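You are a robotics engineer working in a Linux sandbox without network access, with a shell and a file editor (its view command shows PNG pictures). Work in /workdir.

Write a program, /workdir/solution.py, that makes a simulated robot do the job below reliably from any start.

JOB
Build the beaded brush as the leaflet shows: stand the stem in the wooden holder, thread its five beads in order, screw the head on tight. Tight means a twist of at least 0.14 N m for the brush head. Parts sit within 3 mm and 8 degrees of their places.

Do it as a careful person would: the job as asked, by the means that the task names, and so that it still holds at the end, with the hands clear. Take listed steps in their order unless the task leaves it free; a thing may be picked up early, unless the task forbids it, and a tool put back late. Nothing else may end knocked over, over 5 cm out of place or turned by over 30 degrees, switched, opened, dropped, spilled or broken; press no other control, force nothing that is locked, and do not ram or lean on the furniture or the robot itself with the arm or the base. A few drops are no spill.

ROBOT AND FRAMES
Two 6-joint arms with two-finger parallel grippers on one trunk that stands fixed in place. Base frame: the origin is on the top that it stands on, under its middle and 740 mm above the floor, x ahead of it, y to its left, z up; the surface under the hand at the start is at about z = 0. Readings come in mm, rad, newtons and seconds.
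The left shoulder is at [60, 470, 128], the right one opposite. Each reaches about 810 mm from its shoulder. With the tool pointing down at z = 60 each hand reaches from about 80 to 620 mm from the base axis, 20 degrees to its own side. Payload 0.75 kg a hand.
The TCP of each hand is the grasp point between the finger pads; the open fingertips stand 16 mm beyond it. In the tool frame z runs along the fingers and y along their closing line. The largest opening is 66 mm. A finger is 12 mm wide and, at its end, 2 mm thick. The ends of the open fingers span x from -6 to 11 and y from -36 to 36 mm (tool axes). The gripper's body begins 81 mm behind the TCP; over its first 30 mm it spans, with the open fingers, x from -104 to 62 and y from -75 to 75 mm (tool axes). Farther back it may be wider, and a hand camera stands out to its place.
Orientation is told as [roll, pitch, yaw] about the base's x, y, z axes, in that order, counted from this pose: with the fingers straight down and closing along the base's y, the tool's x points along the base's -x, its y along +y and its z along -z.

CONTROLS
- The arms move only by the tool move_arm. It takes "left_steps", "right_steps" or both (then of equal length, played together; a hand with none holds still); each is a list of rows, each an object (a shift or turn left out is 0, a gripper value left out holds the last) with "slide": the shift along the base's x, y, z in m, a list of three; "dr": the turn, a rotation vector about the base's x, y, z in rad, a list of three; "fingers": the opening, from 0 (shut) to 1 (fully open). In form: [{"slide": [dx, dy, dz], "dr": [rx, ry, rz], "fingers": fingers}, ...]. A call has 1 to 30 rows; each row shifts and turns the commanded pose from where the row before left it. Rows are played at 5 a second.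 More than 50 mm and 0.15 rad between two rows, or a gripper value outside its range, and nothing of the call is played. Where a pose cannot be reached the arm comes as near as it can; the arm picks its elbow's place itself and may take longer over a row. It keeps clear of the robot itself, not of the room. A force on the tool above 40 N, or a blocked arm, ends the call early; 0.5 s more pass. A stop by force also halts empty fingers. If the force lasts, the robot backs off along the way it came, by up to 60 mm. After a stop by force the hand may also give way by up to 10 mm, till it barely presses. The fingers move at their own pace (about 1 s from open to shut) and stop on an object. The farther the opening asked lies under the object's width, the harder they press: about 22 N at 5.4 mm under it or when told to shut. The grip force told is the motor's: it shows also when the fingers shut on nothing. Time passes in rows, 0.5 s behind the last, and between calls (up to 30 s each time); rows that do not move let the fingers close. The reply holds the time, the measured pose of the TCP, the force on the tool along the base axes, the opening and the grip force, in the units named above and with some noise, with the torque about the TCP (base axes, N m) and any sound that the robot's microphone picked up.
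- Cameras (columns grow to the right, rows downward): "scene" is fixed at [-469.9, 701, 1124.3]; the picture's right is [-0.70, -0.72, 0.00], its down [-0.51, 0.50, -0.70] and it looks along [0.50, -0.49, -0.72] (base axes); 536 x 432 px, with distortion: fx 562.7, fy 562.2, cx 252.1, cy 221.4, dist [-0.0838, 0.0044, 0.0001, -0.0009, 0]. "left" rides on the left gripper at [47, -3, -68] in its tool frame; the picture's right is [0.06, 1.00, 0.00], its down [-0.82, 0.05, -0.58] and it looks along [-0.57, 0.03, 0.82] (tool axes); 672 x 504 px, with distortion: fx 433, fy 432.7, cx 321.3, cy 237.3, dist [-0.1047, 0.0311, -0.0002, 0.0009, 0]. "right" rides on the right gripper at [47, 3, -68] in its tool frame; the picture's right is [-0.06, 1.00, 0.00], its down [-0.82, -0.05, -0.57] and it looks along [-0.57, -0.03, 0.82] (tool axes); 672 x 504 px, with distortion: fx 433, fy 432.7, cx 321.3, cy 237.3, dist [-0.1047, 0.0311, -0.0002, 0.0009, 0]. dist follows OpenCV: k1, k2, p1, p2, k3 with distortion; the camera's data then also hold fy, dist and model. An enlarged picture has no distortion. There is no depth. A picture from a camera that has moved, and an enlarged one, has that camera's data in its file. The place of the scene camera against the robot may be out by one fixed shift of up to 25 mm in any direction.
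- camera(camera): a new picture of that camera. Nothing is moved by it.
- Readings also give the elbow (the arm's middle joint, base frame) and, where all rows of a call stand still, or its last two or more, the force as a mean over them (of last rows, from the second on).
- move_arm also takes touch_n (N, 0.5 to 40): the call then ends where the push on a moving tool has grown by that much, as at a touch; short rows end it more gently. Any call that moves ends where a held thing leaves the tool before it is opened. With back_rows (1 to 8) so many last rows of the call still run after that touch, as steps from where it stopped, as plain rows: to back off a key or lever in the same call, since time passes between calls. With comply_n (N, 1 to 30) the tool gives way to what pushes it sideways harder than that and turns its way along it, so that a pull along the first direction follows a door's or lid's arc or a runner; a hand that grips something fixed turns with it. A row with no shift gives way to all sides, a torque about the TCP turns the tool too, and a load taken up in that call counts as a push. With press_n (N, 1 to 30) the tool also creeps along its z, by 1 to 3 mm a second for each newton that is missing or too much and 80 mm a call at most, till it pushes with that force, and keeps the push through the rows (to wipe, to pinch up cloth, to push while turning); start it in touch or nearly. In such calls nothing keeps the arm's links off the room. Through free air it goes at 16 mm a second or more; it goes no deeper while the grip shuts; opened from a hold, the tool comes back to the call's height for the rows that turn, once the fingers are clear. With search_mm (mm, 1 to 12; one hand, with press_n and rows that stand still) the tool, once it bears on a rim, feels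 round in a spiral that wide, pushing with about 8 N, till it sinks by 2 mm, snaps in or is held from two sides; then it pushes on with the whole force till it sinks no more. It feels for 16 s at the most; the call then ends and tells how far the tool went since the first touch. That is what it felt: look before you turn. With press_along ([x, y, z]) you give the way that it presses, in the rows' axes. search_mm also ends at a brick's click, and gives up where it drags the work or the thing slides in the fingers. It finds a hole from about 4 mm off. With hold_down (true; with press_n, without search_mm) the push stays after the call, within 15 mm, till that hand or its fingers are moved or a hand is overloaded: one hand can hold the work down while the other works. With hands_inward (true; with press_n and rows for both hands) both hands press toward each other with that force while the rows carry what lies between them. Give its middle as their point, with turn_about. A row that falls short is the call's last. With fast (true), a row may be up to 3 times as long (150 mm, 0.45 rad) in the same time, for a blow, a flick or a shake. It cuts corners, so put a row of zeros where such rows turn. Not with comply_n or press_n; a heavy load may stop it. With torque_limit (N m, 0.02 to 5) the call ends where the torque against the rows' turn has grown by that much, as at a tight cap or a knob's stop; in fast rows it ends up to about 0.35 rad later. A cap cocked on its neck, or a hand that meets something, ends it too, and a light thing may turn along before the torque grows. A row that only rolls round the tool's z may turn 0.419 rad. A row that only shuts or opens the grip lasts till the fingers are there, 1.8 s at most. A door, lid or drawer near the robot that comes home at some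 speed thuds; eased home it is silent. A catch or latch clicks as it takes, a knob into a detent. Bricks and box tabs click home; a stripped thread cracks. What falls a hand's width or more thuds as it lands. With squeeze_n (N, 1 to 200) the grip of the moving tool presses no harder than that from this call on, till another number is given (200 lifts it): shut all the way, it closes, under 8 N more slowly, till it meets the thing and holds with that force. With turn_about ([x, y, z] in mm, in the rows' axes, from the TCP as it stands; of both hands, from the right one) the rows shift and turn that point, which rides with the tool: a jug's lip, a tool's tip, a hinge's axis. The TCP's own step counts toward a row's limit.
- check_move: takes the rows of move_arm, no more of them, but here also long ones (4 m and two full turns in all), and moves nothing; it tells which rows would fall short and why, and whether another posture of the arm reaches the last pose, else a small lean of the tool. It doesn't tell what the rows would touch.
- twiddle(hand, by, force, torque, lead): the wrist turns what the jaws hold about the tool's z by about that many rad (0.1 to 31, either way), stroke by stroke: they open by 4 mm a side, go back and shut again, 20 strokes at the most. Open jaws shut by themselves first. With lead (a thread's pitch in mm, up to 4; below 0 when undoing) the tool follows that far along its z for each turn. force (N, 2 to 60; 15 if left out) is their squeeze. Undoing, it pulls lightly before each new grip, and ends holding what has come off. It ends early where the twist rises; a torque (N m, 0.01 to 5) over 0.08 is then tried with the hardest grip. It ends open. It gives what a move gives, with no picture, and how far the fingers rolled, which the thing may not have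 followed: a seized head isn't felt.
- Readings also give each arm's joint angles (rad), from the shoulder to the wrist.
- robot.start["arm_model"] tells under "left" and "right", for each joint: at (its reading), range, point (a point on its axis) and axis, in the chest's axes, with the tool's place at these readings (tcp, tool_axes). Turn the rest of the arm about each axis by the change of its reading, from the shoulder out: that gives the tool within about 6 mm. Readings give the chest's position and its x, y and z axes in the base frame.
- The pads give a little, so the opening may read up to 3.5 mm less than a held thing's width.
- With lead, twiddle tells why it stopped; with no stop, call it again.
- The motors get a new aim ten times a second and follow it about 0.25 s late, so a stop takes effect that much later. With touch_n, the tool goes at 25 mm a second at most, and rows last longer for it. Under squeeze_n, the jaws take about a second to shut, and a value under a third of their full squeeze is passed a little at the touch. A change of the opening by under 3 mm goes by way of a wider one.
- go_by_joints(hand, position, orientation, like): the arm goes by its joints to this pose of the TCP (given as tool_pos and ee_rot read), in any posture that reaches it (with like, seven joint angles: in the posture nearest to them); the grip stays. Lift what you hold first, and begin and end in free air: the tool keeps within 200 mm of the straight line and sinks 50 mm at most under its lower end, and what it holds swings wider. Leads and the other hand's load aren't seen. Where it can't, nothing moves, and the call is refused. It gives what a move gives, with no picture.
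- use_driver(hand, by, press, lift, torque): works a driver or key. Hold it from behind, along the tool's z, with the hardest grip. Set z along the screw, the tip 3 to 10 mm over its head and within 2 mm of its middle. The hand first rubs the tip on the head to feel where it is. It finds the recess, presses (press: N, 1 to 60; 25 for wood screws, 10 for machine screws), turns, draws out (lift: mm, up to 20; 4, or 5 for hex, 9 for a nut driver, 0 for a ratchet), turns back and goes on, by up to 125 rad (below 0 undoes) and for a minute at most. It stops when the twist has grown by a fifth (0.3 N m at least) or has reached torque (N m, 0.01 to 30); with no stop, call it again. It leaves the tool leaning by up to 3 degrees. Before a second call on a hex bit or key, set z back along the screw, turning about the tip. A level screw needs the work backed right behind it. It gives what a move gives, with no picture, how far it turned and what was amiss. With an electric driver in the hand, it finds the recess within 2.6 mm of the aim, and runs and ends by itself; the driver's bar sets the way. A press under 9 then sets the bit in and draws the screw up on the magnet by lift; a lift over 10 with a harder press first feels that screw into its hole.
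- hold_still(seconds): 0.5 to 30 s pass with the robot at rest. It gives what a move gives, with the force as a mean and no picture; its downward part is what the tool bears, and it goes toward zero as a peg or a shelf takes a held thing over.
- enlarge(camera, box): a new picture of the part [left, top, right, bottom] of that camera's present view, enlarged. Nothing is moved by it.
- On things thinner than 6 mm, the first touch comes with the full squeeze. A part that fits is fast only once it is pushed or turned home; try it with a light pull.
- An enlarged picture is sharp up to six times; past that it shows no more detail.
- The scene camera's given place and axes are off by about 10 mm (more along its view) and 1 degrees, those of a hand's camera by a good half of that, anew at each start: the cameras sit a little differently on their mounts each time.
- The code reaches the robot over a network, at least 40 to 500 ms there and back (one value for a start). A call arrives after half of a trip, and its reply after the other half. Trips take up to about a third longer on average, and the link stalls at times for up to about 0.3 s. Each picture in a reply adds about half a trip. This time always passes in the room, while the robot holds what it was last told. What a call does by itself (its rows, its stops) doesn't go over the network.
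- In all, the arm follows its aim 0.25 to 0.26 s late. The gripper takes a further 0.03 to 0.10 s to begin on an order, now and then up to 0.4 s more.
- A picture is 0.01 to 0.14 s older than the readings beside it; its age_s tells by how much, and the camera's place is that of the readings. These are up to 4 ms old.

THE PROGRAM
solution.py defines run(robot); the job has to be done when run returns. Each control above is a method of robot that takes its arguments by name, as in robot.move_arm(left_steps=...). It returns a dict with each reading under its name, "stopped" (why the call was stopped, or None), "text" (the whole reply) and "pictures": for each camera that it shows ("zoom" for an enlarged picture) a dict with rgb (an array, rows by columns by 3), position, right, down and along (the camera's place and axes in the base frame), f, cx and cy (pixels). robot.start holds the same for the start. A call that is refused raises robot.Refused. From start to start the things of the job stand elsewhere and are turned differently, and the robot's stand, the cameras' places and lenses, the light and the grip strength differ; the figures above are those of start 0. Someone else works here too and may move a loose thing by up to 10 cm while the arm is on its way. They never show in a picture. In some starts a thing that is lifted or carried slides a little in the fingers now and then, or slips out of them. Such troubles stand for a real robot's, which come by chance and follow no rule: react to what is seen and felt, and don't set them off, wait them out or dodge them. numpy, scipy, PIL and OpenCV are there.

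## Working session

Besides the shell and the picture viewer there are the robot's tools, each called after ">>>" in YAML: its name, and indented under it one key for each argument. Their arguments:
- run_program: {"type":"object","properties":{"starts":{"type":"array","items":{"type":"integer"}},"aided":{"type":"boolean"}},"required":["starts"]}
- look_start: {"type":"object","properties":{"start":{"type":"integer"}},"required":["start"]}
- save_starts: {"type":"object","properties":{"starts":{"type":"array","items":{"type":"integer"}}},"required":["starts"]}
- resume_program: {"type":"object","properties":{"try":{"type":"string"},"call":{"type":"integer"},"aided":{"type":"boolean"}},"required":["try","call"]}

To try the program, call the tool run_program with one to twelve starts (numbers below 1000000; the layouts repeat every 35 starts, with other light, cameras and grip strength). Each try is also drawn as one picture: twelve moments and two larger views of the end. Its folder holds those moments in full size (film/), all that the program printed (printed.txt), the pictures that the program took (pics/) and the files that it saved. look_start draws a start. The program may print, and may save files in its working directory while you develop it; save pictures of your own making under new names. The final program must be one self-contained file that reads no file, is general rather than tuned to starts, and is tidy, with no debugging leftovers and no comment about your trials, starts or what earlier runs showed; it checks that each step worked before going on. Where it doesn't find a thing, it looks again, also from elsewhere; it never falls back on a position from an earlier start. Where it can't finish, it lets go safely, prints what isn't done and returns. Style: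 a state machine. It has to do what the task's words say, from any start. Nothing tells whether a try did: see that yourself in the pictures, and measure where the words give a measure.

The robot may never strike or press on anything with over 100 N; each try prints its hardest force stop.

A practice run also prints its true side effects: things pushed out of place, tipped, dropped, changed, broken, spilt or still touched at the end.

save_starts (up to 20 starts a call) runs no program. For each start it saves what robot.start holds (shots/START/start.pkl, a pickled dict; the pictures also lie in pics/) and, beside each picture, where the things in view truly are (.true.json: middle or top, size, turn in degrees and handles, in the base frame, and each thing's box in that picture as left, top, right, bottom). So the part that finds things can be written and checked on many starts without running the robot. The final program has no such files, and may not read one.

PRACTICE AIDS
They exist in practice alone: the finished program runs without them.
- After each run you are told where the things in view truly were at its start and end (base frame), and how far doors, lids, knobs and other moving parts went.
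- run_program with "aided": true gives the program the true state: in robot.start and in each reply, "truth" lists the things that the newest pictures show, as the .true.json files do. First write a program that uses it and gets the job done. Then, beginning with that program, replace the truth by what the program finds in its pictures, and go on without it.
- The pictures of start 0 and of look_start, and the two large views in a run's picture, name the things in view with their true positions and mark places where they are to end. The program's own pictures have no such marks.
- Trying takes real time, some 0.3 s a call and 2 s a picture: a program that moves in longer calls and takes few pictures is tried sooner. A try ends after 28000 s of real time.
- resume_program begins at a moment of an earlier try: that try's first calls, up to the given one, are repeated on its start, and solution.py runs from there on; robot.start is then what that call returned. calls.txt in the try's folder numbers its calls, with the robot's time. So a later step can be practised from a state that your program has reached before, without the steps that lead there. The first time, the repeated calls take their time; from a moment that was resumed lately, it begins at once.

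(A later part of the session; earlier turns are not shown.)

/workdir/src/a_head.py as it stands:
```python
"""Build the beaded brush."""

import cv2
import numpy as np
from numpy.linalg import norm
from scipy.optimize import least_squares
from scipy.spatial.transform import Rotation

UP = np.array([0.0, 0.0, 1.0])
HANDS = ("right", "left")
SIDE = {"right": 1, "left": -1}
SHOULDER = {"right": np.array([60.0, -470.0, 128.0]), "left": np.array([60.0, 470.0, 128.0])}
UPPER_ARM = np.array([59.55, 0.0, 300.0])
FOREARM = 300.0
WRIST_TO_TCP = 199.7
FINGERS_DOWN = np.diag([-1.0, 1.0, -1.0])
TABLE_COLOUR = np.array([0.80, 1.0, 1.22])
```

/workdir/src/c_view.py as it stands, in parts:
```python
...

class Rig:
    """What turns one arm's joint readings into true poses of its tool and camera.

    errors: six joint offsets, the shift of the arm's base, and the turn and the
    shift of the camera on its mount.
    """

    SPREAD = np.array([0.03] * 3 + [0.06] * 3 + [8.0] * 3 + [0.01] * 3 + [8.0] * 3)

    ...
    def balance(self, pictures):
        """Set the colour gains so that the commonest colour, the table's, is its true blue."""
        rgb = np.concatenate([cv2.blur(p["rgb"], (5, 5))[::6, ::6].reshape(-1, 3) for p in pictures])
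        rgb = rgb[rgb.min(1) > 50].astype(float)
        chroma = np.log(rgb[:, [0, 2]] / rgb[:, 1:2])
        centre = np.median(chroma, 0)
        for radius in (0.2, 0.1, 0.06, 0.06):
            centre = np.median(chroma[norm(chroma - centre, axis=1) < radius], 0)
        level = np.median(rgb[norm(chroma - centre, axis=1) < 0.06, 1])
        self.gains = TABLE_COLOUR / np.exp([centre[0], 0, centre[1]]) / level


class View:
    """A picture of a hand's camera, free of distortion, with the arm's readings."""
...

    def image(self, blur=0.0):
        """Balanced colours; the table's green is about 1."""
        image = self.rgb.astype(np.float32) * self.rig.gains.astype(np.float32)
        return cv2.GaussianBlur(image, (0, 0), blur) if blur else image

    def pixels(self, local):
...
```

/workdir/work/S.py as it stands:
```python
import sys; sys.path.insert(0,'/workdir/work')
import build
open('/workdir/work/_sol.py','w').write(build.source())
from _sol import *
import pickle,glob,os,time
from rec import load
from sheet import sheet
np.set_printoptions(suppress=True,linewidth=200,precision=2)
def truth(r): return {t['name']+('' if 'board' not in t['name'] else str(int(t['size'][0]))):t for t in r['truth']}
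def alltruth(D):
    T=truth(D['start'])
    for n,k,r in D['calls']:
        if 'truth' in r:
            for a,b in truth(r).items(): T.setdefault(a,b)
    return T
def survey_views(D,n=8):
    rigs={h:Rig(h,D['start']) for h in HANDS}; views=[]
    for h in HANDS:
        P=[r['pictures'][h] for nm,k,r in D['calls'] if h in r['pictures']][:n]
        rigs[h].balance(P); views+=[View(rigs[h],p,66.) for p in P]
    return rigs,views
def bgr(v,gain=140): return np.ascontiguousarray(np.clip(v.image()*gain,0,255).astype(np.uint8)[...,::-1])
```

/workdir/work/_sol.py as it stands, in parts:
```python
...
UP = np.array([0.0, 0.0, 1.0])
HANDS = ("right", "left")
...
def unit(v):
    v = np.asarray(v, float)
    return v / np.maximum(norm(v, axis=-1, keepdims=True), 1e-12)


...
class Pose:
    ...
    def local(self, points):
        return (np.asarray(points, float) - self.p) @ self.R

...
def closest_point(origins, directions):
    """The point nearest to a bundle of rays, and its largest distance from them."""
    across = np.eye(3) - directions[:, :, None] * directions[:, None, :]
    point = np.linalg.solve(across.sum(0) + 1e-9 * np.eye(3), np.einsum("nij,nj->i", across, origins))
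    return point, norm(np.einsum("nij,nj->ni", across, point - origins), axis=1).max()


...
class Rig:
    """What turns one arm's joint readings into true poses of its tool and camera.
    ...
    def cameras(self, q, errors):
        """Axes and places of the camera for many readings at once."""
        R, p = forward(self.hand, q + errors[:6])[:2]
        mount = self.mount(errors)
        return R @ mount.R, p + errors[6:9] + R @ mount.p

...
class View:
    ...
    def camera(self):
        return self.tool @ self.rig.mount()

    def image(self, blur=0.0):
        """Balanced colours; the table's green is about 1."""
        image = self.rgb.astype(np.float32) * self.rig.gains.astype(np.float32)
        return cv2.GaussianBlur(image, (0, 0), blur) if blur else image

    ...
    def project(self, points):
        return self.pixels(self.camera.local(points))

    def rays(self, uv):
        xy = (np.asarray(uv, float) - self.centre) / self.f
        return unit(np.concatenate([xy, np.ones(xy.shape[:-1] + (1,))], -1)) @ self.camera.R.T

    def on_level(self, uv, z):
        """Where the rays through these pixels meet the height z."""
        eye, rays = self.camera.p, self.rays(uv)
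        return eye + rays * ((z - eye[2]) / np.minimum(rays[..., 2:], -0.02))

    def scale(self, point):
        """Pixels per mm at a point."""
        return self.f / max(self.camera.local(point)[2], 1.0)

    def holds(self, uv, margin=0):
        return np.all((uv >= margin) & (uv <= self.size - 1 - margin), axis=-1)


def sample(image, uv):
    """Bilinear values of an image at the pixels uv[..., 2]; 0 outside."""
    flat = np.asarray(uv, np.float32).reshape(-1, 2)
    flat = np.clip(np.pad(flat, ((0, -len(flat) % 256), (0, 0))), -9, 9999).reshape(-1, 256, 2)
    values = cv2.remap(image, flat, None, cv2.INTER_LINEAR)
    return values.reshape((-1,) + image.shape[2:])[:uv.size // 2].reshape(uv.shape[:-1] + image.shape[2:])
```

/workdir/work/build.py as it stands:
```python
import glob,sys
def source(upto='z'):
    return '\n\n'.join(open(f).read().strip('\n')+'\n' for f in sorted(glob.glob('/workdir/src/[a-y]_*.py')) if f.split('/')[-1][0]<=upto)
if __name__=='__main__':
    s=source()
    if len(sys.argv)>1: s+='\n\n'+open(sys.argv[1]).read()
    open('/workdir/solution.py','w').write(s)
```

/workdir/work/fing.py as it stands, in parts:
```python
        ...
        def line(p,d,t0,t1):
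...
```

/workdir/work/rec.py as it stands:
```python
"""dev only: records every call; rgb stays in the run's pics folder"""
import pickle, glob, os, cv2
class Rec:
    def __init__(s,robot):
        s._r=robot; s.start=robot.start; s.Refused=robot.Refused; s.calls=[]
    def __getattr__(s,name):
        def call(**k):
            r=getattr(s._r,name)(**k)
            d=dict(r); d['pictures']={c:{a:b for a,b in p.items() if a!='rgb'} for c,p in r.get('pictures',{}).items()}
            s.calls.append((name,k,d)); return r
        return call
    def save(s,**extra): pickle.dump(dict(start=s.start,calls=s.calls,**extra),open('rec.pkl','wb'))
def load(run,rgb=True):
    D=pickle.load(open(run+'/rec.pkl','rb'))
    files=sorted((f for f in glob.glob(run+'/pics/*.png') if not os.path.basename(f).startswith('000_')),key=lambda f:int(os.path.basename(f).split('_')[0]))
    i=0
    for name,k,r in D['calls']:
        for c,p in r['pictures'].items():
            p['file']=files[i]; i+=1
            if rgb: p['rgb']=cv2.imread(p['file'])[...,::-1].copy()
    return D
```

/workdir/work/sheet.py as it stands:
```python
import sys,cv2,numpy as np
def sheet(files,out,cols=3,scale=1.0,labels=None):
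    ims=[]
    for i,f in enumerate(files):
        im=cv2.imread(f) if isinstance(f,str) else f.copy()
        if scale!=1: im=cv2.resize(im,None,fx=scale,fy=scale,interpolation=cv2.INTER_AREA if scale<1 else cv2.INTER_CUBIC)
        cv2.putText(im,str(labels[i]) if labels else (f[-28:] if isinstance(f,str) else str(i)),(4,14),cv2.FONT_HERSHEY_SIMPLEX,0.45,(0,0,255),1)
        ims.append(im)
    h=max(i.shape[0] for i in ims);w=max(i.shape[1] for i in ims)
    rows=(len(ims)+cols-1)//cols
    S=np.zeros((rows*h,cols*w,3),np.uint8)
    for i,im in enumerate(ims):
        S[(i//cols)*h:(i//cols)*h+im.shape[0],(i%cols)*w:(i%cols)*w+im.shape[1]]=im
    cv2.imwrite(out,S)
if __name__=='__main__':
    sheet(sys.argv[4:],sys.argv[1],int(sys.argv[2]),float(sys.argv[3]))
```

View /workdir/work/s0.png

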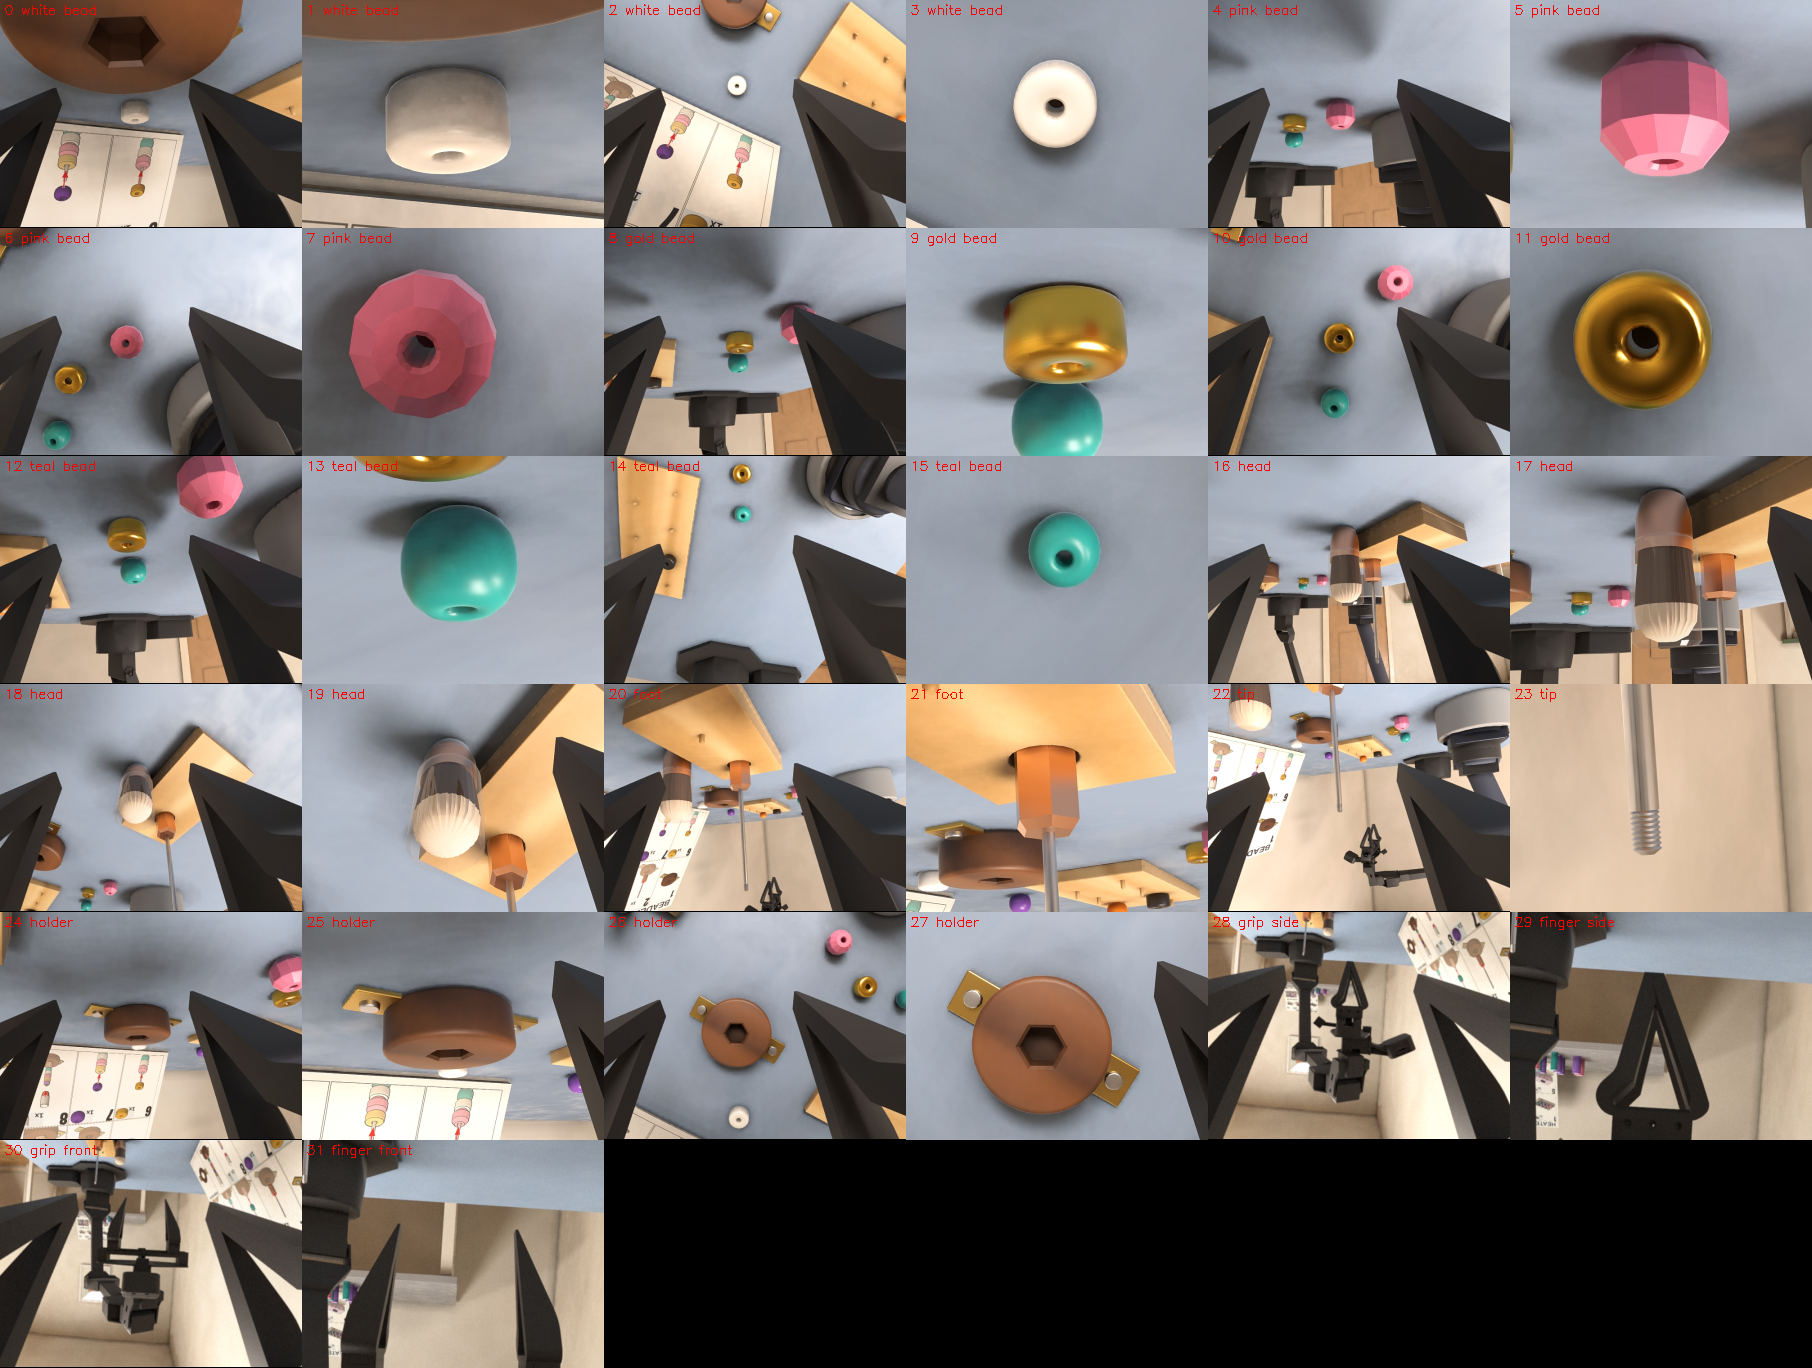

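View /workdir/start0/pics/000_scene.png

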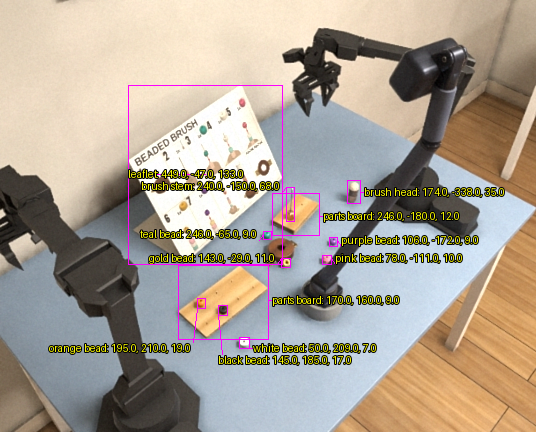

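```bash
cd /workdir/work && cat > cal0.py <<'E'
# dev: calibrate survey sets with truth landmarks
from S import *
def feats(v,blur=0.8):
    L=np.log(v.image(blur)+0.04); return np.dstack([L[...,0]-L[...,2],L[...,1]-(L[...,0]+L[...,2])/2,L[...,1]])
def masks(F):
    w,t,l=F[...,0],F[...,1],F[...,2]
    return {'teal bead':(t>0.25)&(w<-0.55)&(l>-1.5),'purple bead':(t<-0.3)&(w<-0.15)&(l>-2.2),'pink bead':(t<-0.2)&(w>0.1)&(l>-1.3),
     'gold bead':(t>0.25)&(w>1.0),'orange bead':(w>1.3)&(t<0.22)&(t>-0.1)&(l>-0.9)}
def calib(D):
    rigs,views=survey_views(D); T=alltruth(D); obs={h:[] for h in HANDS}
    for v in views:
        M=masks(feats(v))
        for n,m in M.items():
            if n not in T: continue
            P=np.array(T[n]['centre'],float)
            if v.camera.local(P)[2]<50: continue
            u=v.project(P); s=v.scale(P); m=cv2.morphologyEx(m.astype(np.uint8),cv2.MORPH_CLOSE,np.ones((3,3)))
            cs,_=cv2.findContours(m,cv2.RETR_EXTERNAL,cv2.CHAIN_APPROX_NONE); best=None
            for c in cs:
                c=cv2.convexHull(c); mo=cv2.moments(c)
                if mo['m00']<0.6*340*s*s or mo['m00']>1.6*340*s*s: continue
                cc=np.array([mo['m10'],mo['m01']])/mo['m00']; d=norm(cc-u)
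                if d<70 and (best is None or d<best[0]): best=(d,cc)
            if best: obs[v.rig.hand].append((v,P,best[1]))
    for h in HANDS:
        rig=rigs[h]; o=obs[h]; q=np.array([a[0].q for a in o]); P=np.array([a[1] for a in o]); U=np.array([(a[2]-a[0].centre)/a[0].f for a in o])
        def res(e):
            R,p=rig.cameras(q,e); l=np.einsum('nji,nj->ni',R,P-p); return np.r_[((l[:,:2]/l[:,2:]-U)*433).ravel(),e/Rig.SPREAD]
        e=np.zeros(15)
        for fs in(20,5,1.5): e=least_squares(res,e,loss='cauchy',f_scale=fs,x_scale=Rig.SPREAD).x
        rig.errors=e; r=res(e)[:-15].reshape(-1,2); rig.info=(len(o),np.median(norm(r,axis=1)))
    return rigs,views,T
if __name__=='__main__':
    import matplotlib; matplotlib.use('Agg'); import matplotlib.pyplot as plt
    X={}
    for run in sorted(glob.glob('../runs/011_*')):
        D=load(run); rigs,views,T=calib(D); print(run,[(rigs[h].info[0],round(rigs[h].info[1],2)) for h in HANDS])
        for v in views:
            F=feats(v)
            for n,t in T.items():
                if 'bead' not in n: continue
                P=np.array(t['centre'],float)
                if v.camera.local(P)[2]<50: continue
                u=v.project(P); s=v.scale(P); d=np.random.randn(60,2); d=unit(d)*np.sqrt(np.random.rand(60,1))*6.5*s
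                if not v.holds(u,40): continue
                f=sample(F,u+d)
                if np.median(f[:,2])<-1.2 and n!='black bead' and abs(np.median(f[:,1]))<0.15: continue
                X.setdefault(n,[]).append(f)
            X.setdefault('all',[]).append(F[40:-40:14,40:-40:14].reshape(-1,3))
    pickle.dump(X,open('cols.pkl','wb'))
E
python3 -c "import matplotlib; print(matplotlib.__version__)"; sed -i 's/    import matplotlib.*//' cal0.py; time python3 cal0.py
```

```text
../runs/011_start0 [(15, np.float64(0.71)), (13, np.float64(0.5))]
../runs/011_start11 [(7, np.float64(0.14)), (16, np.float64(0.4))]
../runs/011_start12 [(10, np.float64(0.33)), (16, np.float64(0.21))]
../runs/011_start17 [(15, np.float64(0.57)), (13, np.float64(0.52))]
../runs/011_start19 [(12, np.float64(0.38)), (14, np.float64(0.37))]
../runs/011_start23 [(14, np.float64(0.33)), (15, np.float64(0.34))]
../runs/011_start25 [(17, np.float64(0.32)), (10, np.float64(0.46))]
../runs/011_start27 [(19, np.float64(0.46)), (14, np.float64(0.24))]
../runs/011_start29 [(13, np.float64(0.46)), (13, np.float64(0.57))]
../runs/011_start32 [(12, np.float64(0.38)), (11, np.float64(0.27))]
../runs/011_start33 [(12, np.float64(0.24)), (16, np.float64(0.67))]
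../runs/011_start4 [(19, np.float64(0.75)), (13, np.float64(0.51))]Traceback (most recent call last):
  File "<string>", line 1, in <module>
    import matplotlib; print(matplotlib.__version__)
    ^^^^^^^^^^^^^^^^^
ModuleNotFoundError: No module named 'matplotlib'

real	0m8.329s
user	0m8.452s
sys	0m0.679s
```

```bash
cd /workdir/work && cat > t3.py <<'E'
from S import *
X=pickle.load(open('cols.pkl','rb'))
col={'teal':(160,160,0),'purple':(200,0,120),'pink':(180,120,255),'gold':(0,200,220),'orange':(0,90,255),'white':(0,160,0),'black':(0,0,0)}
ims=[]
for ax,(lo,hi) in((1,(-1.2,1.2)),(2,(-3,1))):
    im=np.full((700,900,3),255,np.uint8)
    f=lambda F:(np.clip((F[:,0]+2)/5*900,0,899).astype(int),np.clip((hi-F[:,ax])/(hi-lo)*700,0,699).astype(int))
    x,y=f(np.concatenate(X['all'])); im[y,x]=(170,170,170)
    for n in X:
        if n=='all': continue
        x,y=f(np.concatenate(X[n])); im[y,x]=col[n.split()[0]]
    for w in np.arange(-2,3,.5): cv2.line(im,(int((w+2)/5*900),0),(int((w+2)/5*900),700),(220,220,220)); cv2.putText(im,str(w),(int((w+2)/5*900),690),0,.4,(0,0,0))
    for t in np.arange(-3,1.3,.25):
        y=int((hi-t)/(hi-lo)*700); cv2.line(im,(0,y),(900,y),(220,220,220)); cv2.putText(im,str(t),(0,y),0,.4,(0,0,0))
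    ims.append(im)
cv2.imwrite('s0.png',np.hstack(ims))
D=load('../runs/011_start12'); rigs,views=survey_views(D); sheet([bgr(v) for v in views],'s1.png',4,.66)
E
python3 t3.py
```

```text
(no output)
```

View /workdir/work/s0.png

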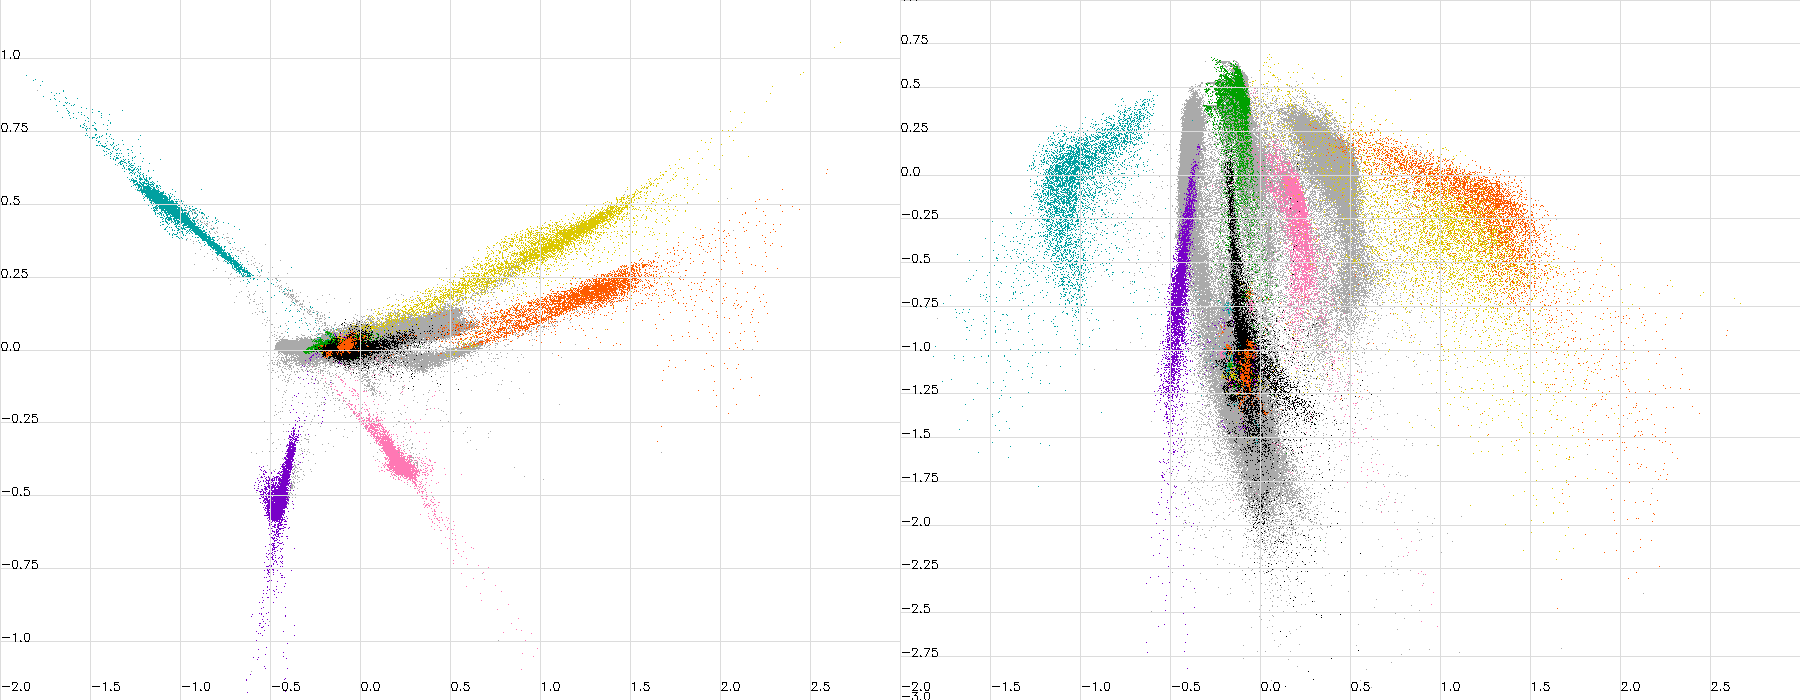

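View /workdir/work/s1.png

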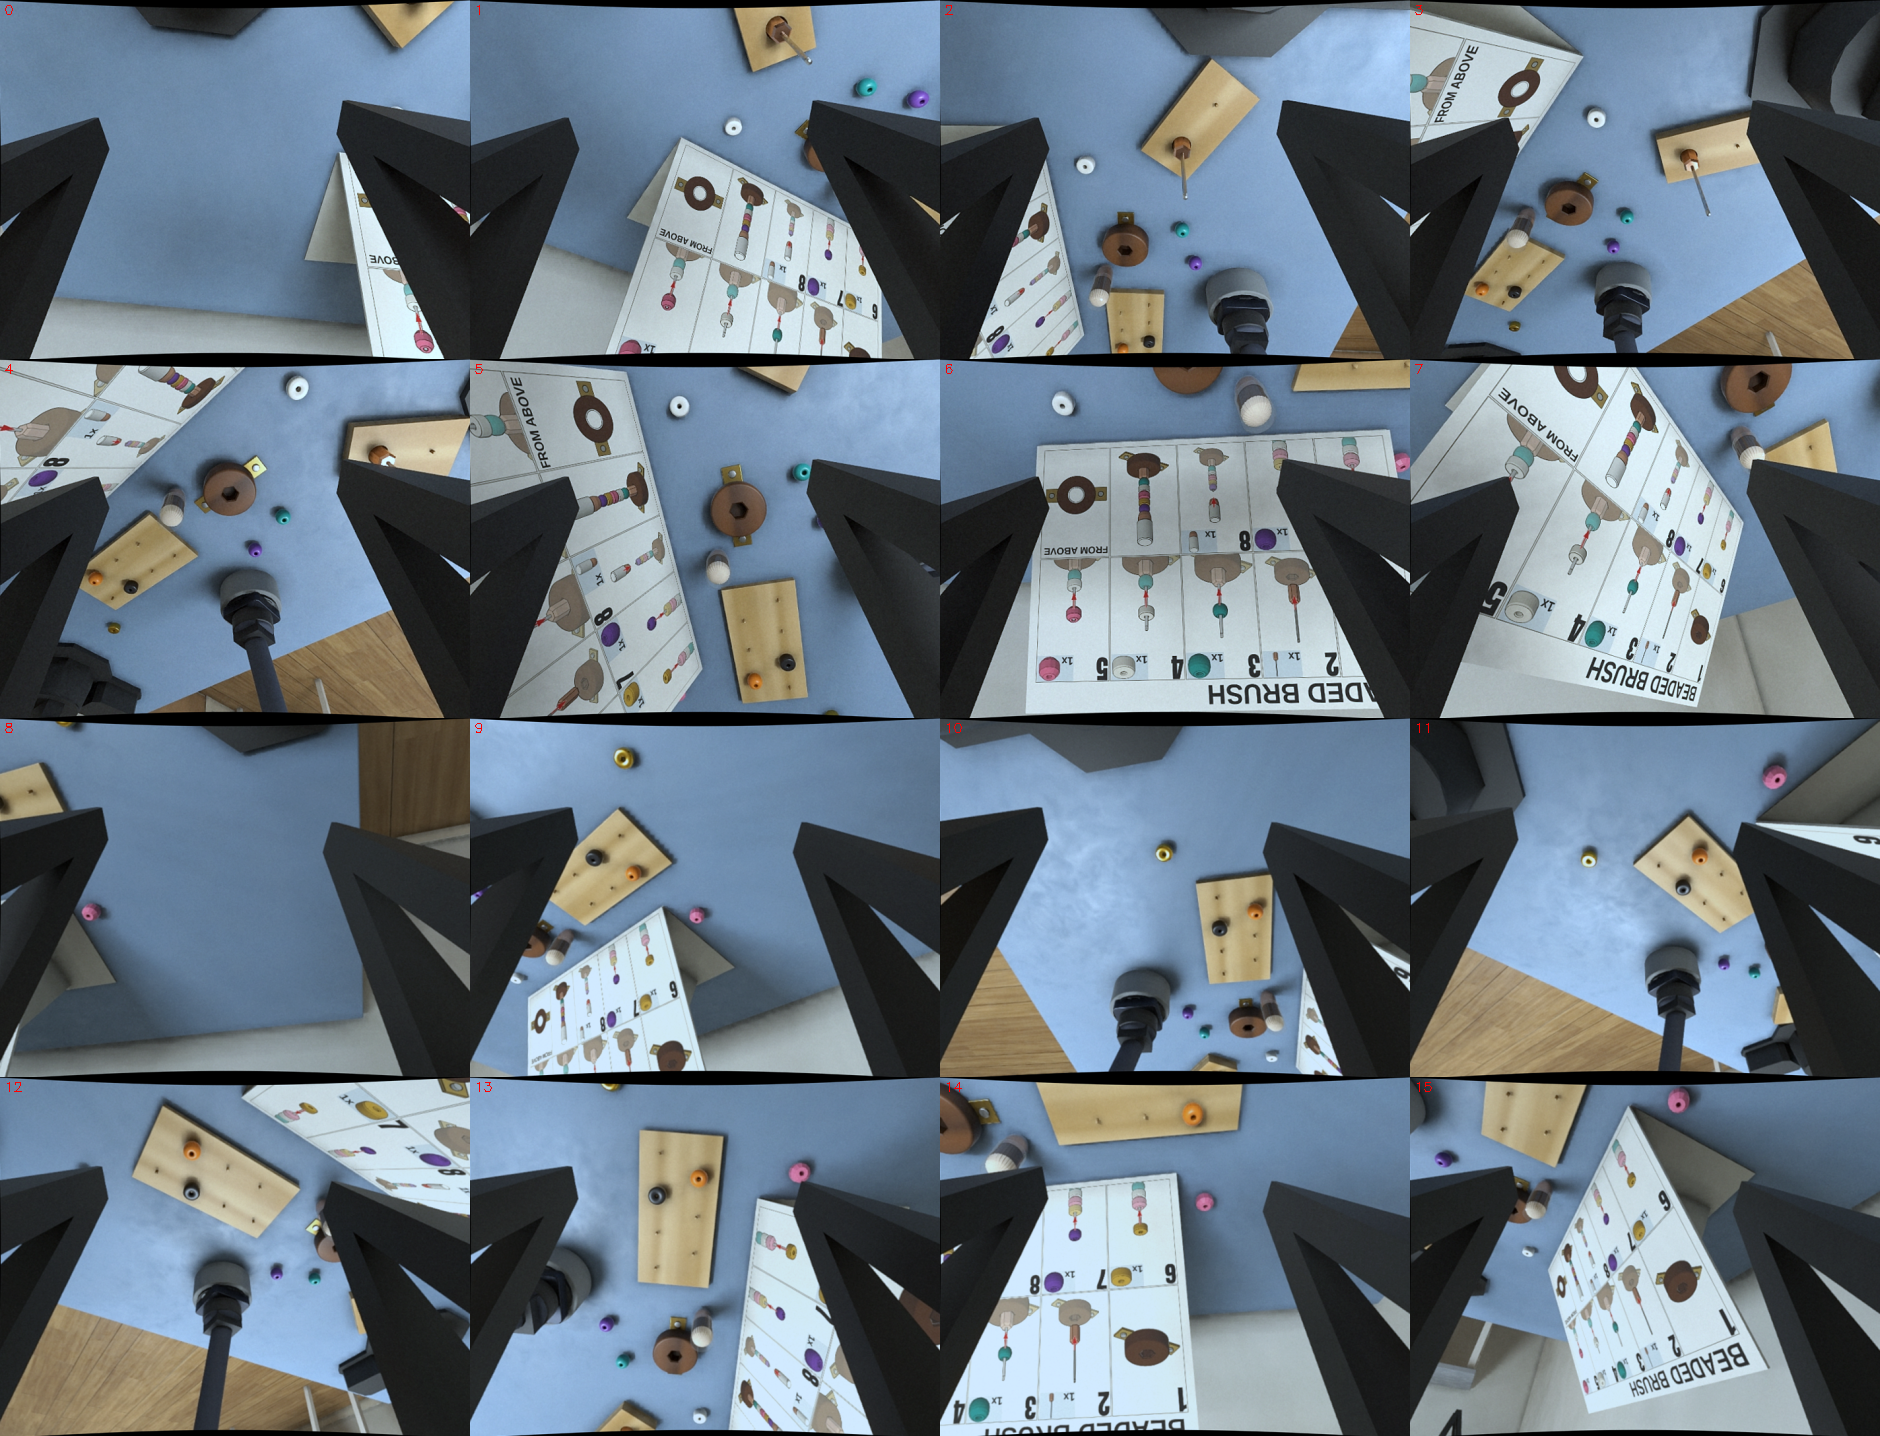

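```bash
cd /workdir && python3 - <<'E'
import re
p='src/a_head.py'; s=open(p).read(); s=s.replace("TABLE_COLOUR = np.array([0.80, 1.0, 1.22])\n",""); open(p,'w').write(s)
p='src/c_view.py'; s=open(p).read()
s=s.replace('''"""Set the colour gains so that the commonest colour, the table's, is its true blue."""''','''"""Set the colour gains so that the commonest colour, the table's, comes out as (1, 1, 1)."""''')
s=s.replace("self.gains = TABLE_COLOUR / np.exp([centre[0], 0, centre[1]]) / level","self.gains = 1 / (level * np.exp([centre[0], 0, centre[1]]))")
s=s.replace('''    def image(self, blur=0.0):
        """Balanced colours; the table's green is about 1."""
        image = self.rgb.astype(np.float32) * self.rig.gains.astype(np.float32)
        return cv2.GaussianBlur(image, (0, 0), blur) if blur else image
''','''    def colours(self, blur=0.8):
        """Per pixel and in logarithms against the table: warmth, green tint and brightness."""
        image = cv2.GaussianBlur(self.rgb.astype(np.float32), (0, 0), blur) * self.rig.gains.astype(np.float32)
        return cv2.transform(np.log(np.maximum(image, 0) + 0.04), OPPONENTS)
''')
s=s.replace("class Rig:","OPPONENTS = np.array([[1, 0, -1], [-0.5, 1, -0.5], [0.3, 0.5, 0.2]], np.float32)\n\n\nclass Rig:")
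open(p,'w').write(s)
p='work/S.py'; s=open(p).read()
s=s.replace("def bgr(v,gain=140): return np.ascontiguousarray(np.clip(v.image()*gain,0,255).astype(np.uint8)[...,::-1])","def bgr(v,gain=140): return np.ascontiguousarray(np.clip(v.rgb*v.rig.gains*[.87,1,1.13]*gain,0,255).astype(np.uint8)[...,::-1])")
s+='''
CAL15=np.r_[np.radians([-0.3,-0.05,0.18,0.95,-0.54,-0.24]),-0.8,-1.6,0.7,np.radians([-0.59,-0.36,0.2]),5.7,10.7,1.1]
def closeups():
    L=pickle.load(open('/workdir/runs/008_start15/log.pkl','rb')); rig=Rig('right',L['start']); rig.errors=CAL15.copy()
    E=[e for e in L['log'] if 'pic' in e][:28]; rig.balance([e['pic'] for e in E[::2]])
    return rig,[View(rig,e['pic'],66.) for e in E],truth(L['start'])
'''
open(p,'w').write(s)
E
cd work && cat > t4.py <<'E'
from S import *
rig,V,T=closeups()
ims=[]
for i,n in((27,None),(25,None),(21,'brush stem'),(17,'brush head'),(19,'brush head'),(23,'brush stem')):
    im=bgr(V[i])
    if n:
        for z in T[n]['foot_top_z']:
            u=V[i].project(np.r_[T[n]['centre'][:2],z]); cv2.drawMarker(im,tuple(int(a) for a in u),(0,0,255),cv2.MARKER_CROSS,10)
    ims.append(im)
sheet(ims,'s0.png',3,1)
E
python3 t4.py
```

```text
(no output)
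```

View /workdir/work/s0.png

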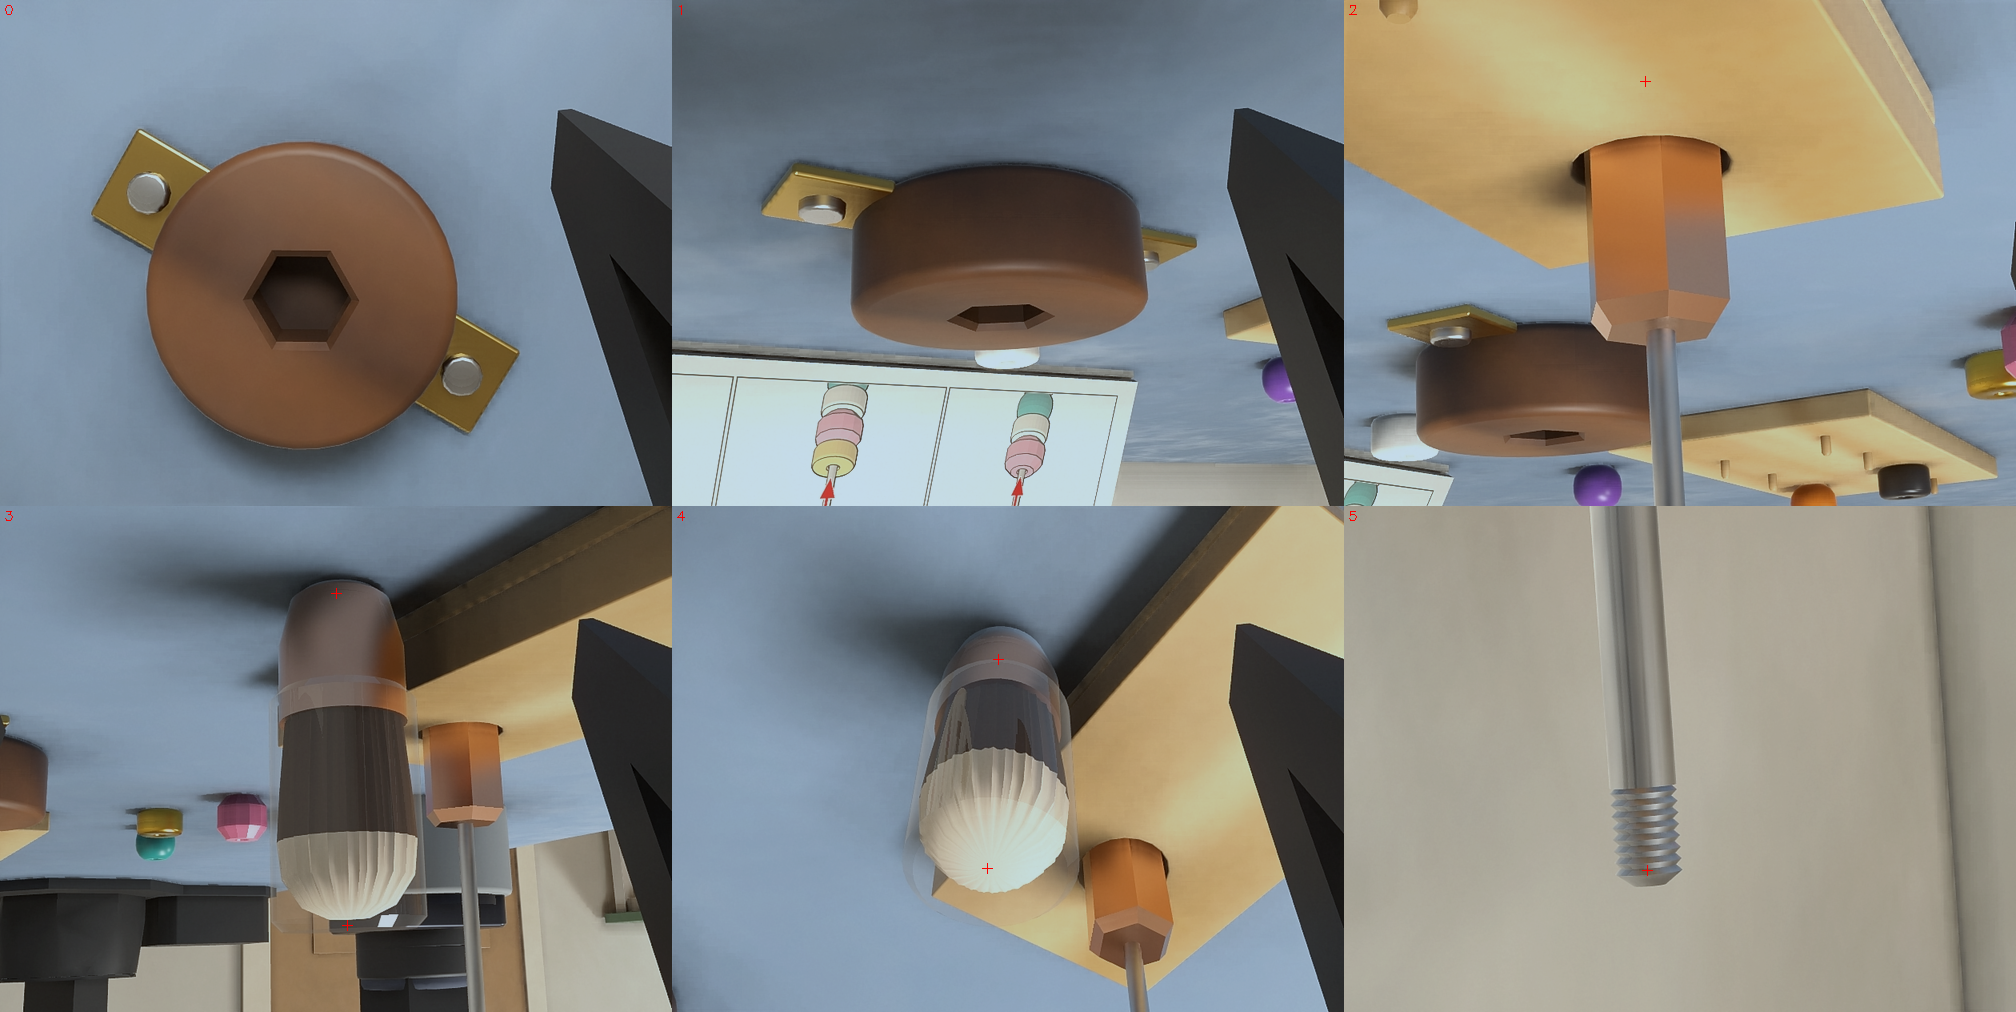

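```bash
cd /workdir/work && cat > t5.py <<'E'
from S import *
rig,V,T=closeups()
def tri(*o):
    p,e=closest_point(np.array([V[i].camera.p for i,u in o]),np.array([V[i].rays(u) for i,u in o])); return np.r_[p,e]
a=tri((27,(244,299)),(25,(273,317))); b=tri((27,(359,300)),(25,(382,315))); print(a,b,norm((a-b)[:3]),(a+b)/2)
z=(a[2]+b[2])/2
P=V[27].on_level(np.array([(273,250),(331,250),(359,300),(329,350),(272,349),(244,299)]),z); c=P.mean(0); print(c,norm(P-c,axis=1),np.degrees(np.arctan2(*(P-c)[:,1::-1].T)))
Q=V[27].on_level(np.array([(253,299),(351,299)]),z-2); print('inner AC',norm(Q[0]-Q[1]))
Q=V[27].on_level(np.array([(147,299),(457,299)]),z-2); print('dia',norm(Q[0]-Q[1]))
Q=V[27].on_level(np.array([(139,128),(92,215),(471,434),(520,352)]),2); print('plate',norm(Q[0]-Q[1]),norm(Q[1]-Q[2]),np.degrees(np.arctan2(*(Q[2]-Q[1])[1::-1])),Q.mean(0))
print('screw',tri((27,(147,193)),(25,(150,213))))
# rectified side views
def rect(v,c,w,z0,z1,s=8):
    d=unit(np.r_[c[:2]-v.camera.p[:2],0]); e=np.cross(d,UP); X,Z=np.meshgrid(np.arange(-w,w,1/s),np.arange(z1,z0,-1/s))
    im=sample(bgr(v),v.project(np.r_[c[:2],0]+X[...,None]*e+Z[...,None]*UP)).copy()
    for zz in range(int(z0),int(z1)):
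        if zz%5==0: y=int((z1-zz)*s); im[y,::4]=(0,0,255); cv2.putText(im,str(zz),(0,y),0,.4,(0,0,255))
    for x in range(-w,w):
        if x%5==0: im[::4,int((x+w)*s)]=(0,255,0)
    return im
ims=[rect(V[17],np.array([175,-224]),22,-5,78,11),rect(V[21],np.array([123,-197]),17,5,55,16),rect(V[23],np.array([123,-197]),6,112,134,40),rect(V[25],c,36,-8,36,9)]
H=max(i.shape[0] for i in ims); cv2.imwrite('s0.png',np.hstack([np.pad(i,((0,H-i.shape[0]),(0,0),(0,0))) for i in ims]))
print([V[i].camera.p for i in(17,21,23,25)])
E
python3 t5.py
```

```text
[236.32 -60.79  23.83   0.2 ] [223.7  -39.23  24.54   0.03] 24.99265102286594 [230.01 -50.01  24.19   0.12]
[230.01 -49.89  24.19] [12.37 12.59 12.41 12.5  12.57 12.34] [-120.54  179.84  120.43   58.78   -0.24  -60.34]
inner AC 21.328178306221698
dia 67.4667151216208
plate 23.787276379860344 106.08005491323202 89.95316897797389 [230.24 -49.64   2.  ]
screw [230.06 -92.95   5.73   0.09]Traceback (most recent call last):
  File "/workdir/work/t5.py", line 21, in <module>
    ims=[rect(V[17],np.array([175,-224]),22,-5,78,11),rect(V[21],np.array([123,-197]),17,5,55,16),rect(V[23],np.array([123,-197]),6,112,134,40),rect(V[25],c,36,-8,36,9)]
         ~~~~^^^^^^^^^^^^^^^^^^^^^^^^^^^^^^^^^^^^^^^^
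  File "/workdir/work/t5.py", line 17, in rect
    if zz%5==0: y=int((z1-zz)*s); im[y,::4]=(0,0,255); cv2.putText(im,str(zz),(0,y),0,.4,(0,0,255))
                                  ~~^^^^^^^
IndexError: index 913 is out of bounds for axis 0 with size 913
```

View /workdir/work/s0.png

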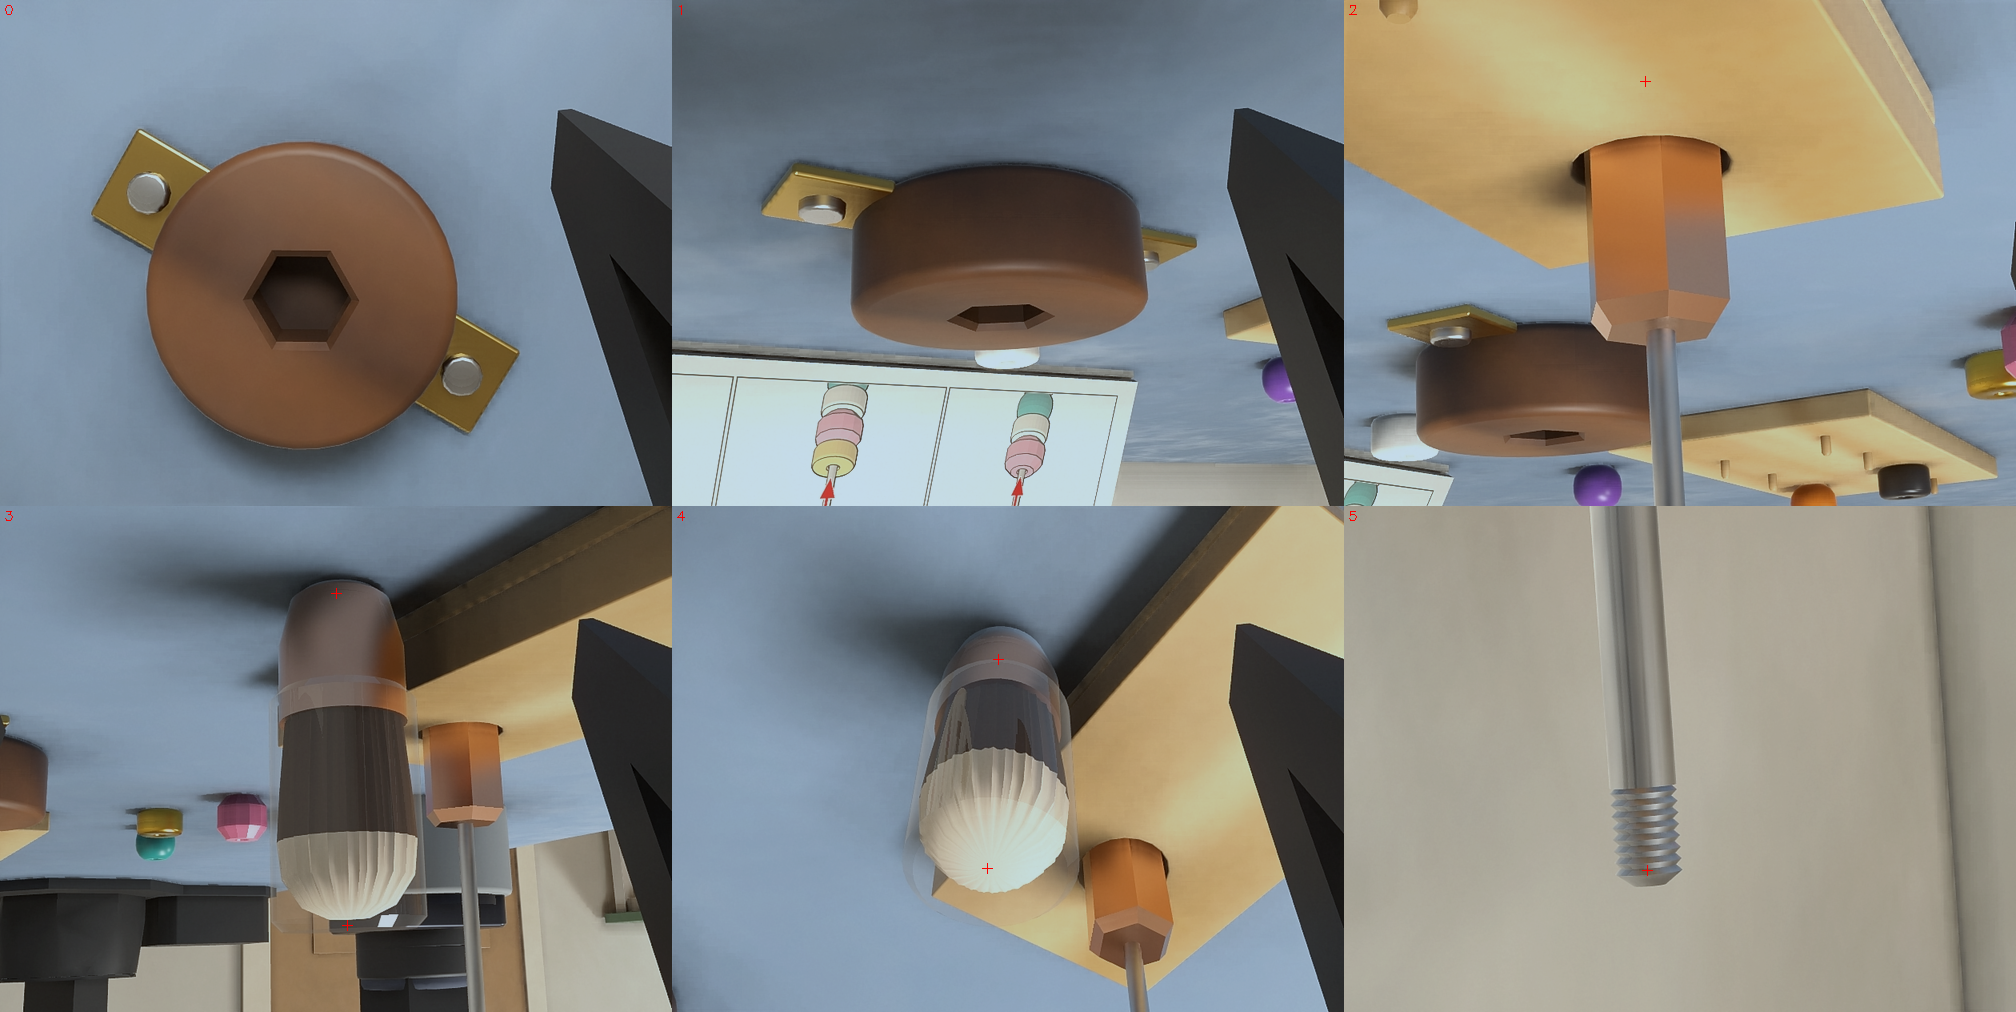

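```bash
cd /workdir/work && sed -i 's/range(int(z0),int(z1))/range(int(z0)+1,int(z1))/' t5.py && python3 t5.py | tail -1
```

```text
[array([ 262.06, -369.22,   75.15]), array([  48.03, -353.66,   88.03]), array([  60.33, -318.64,  118.64]), array([  63.29, -146.36,   77.19])]
```

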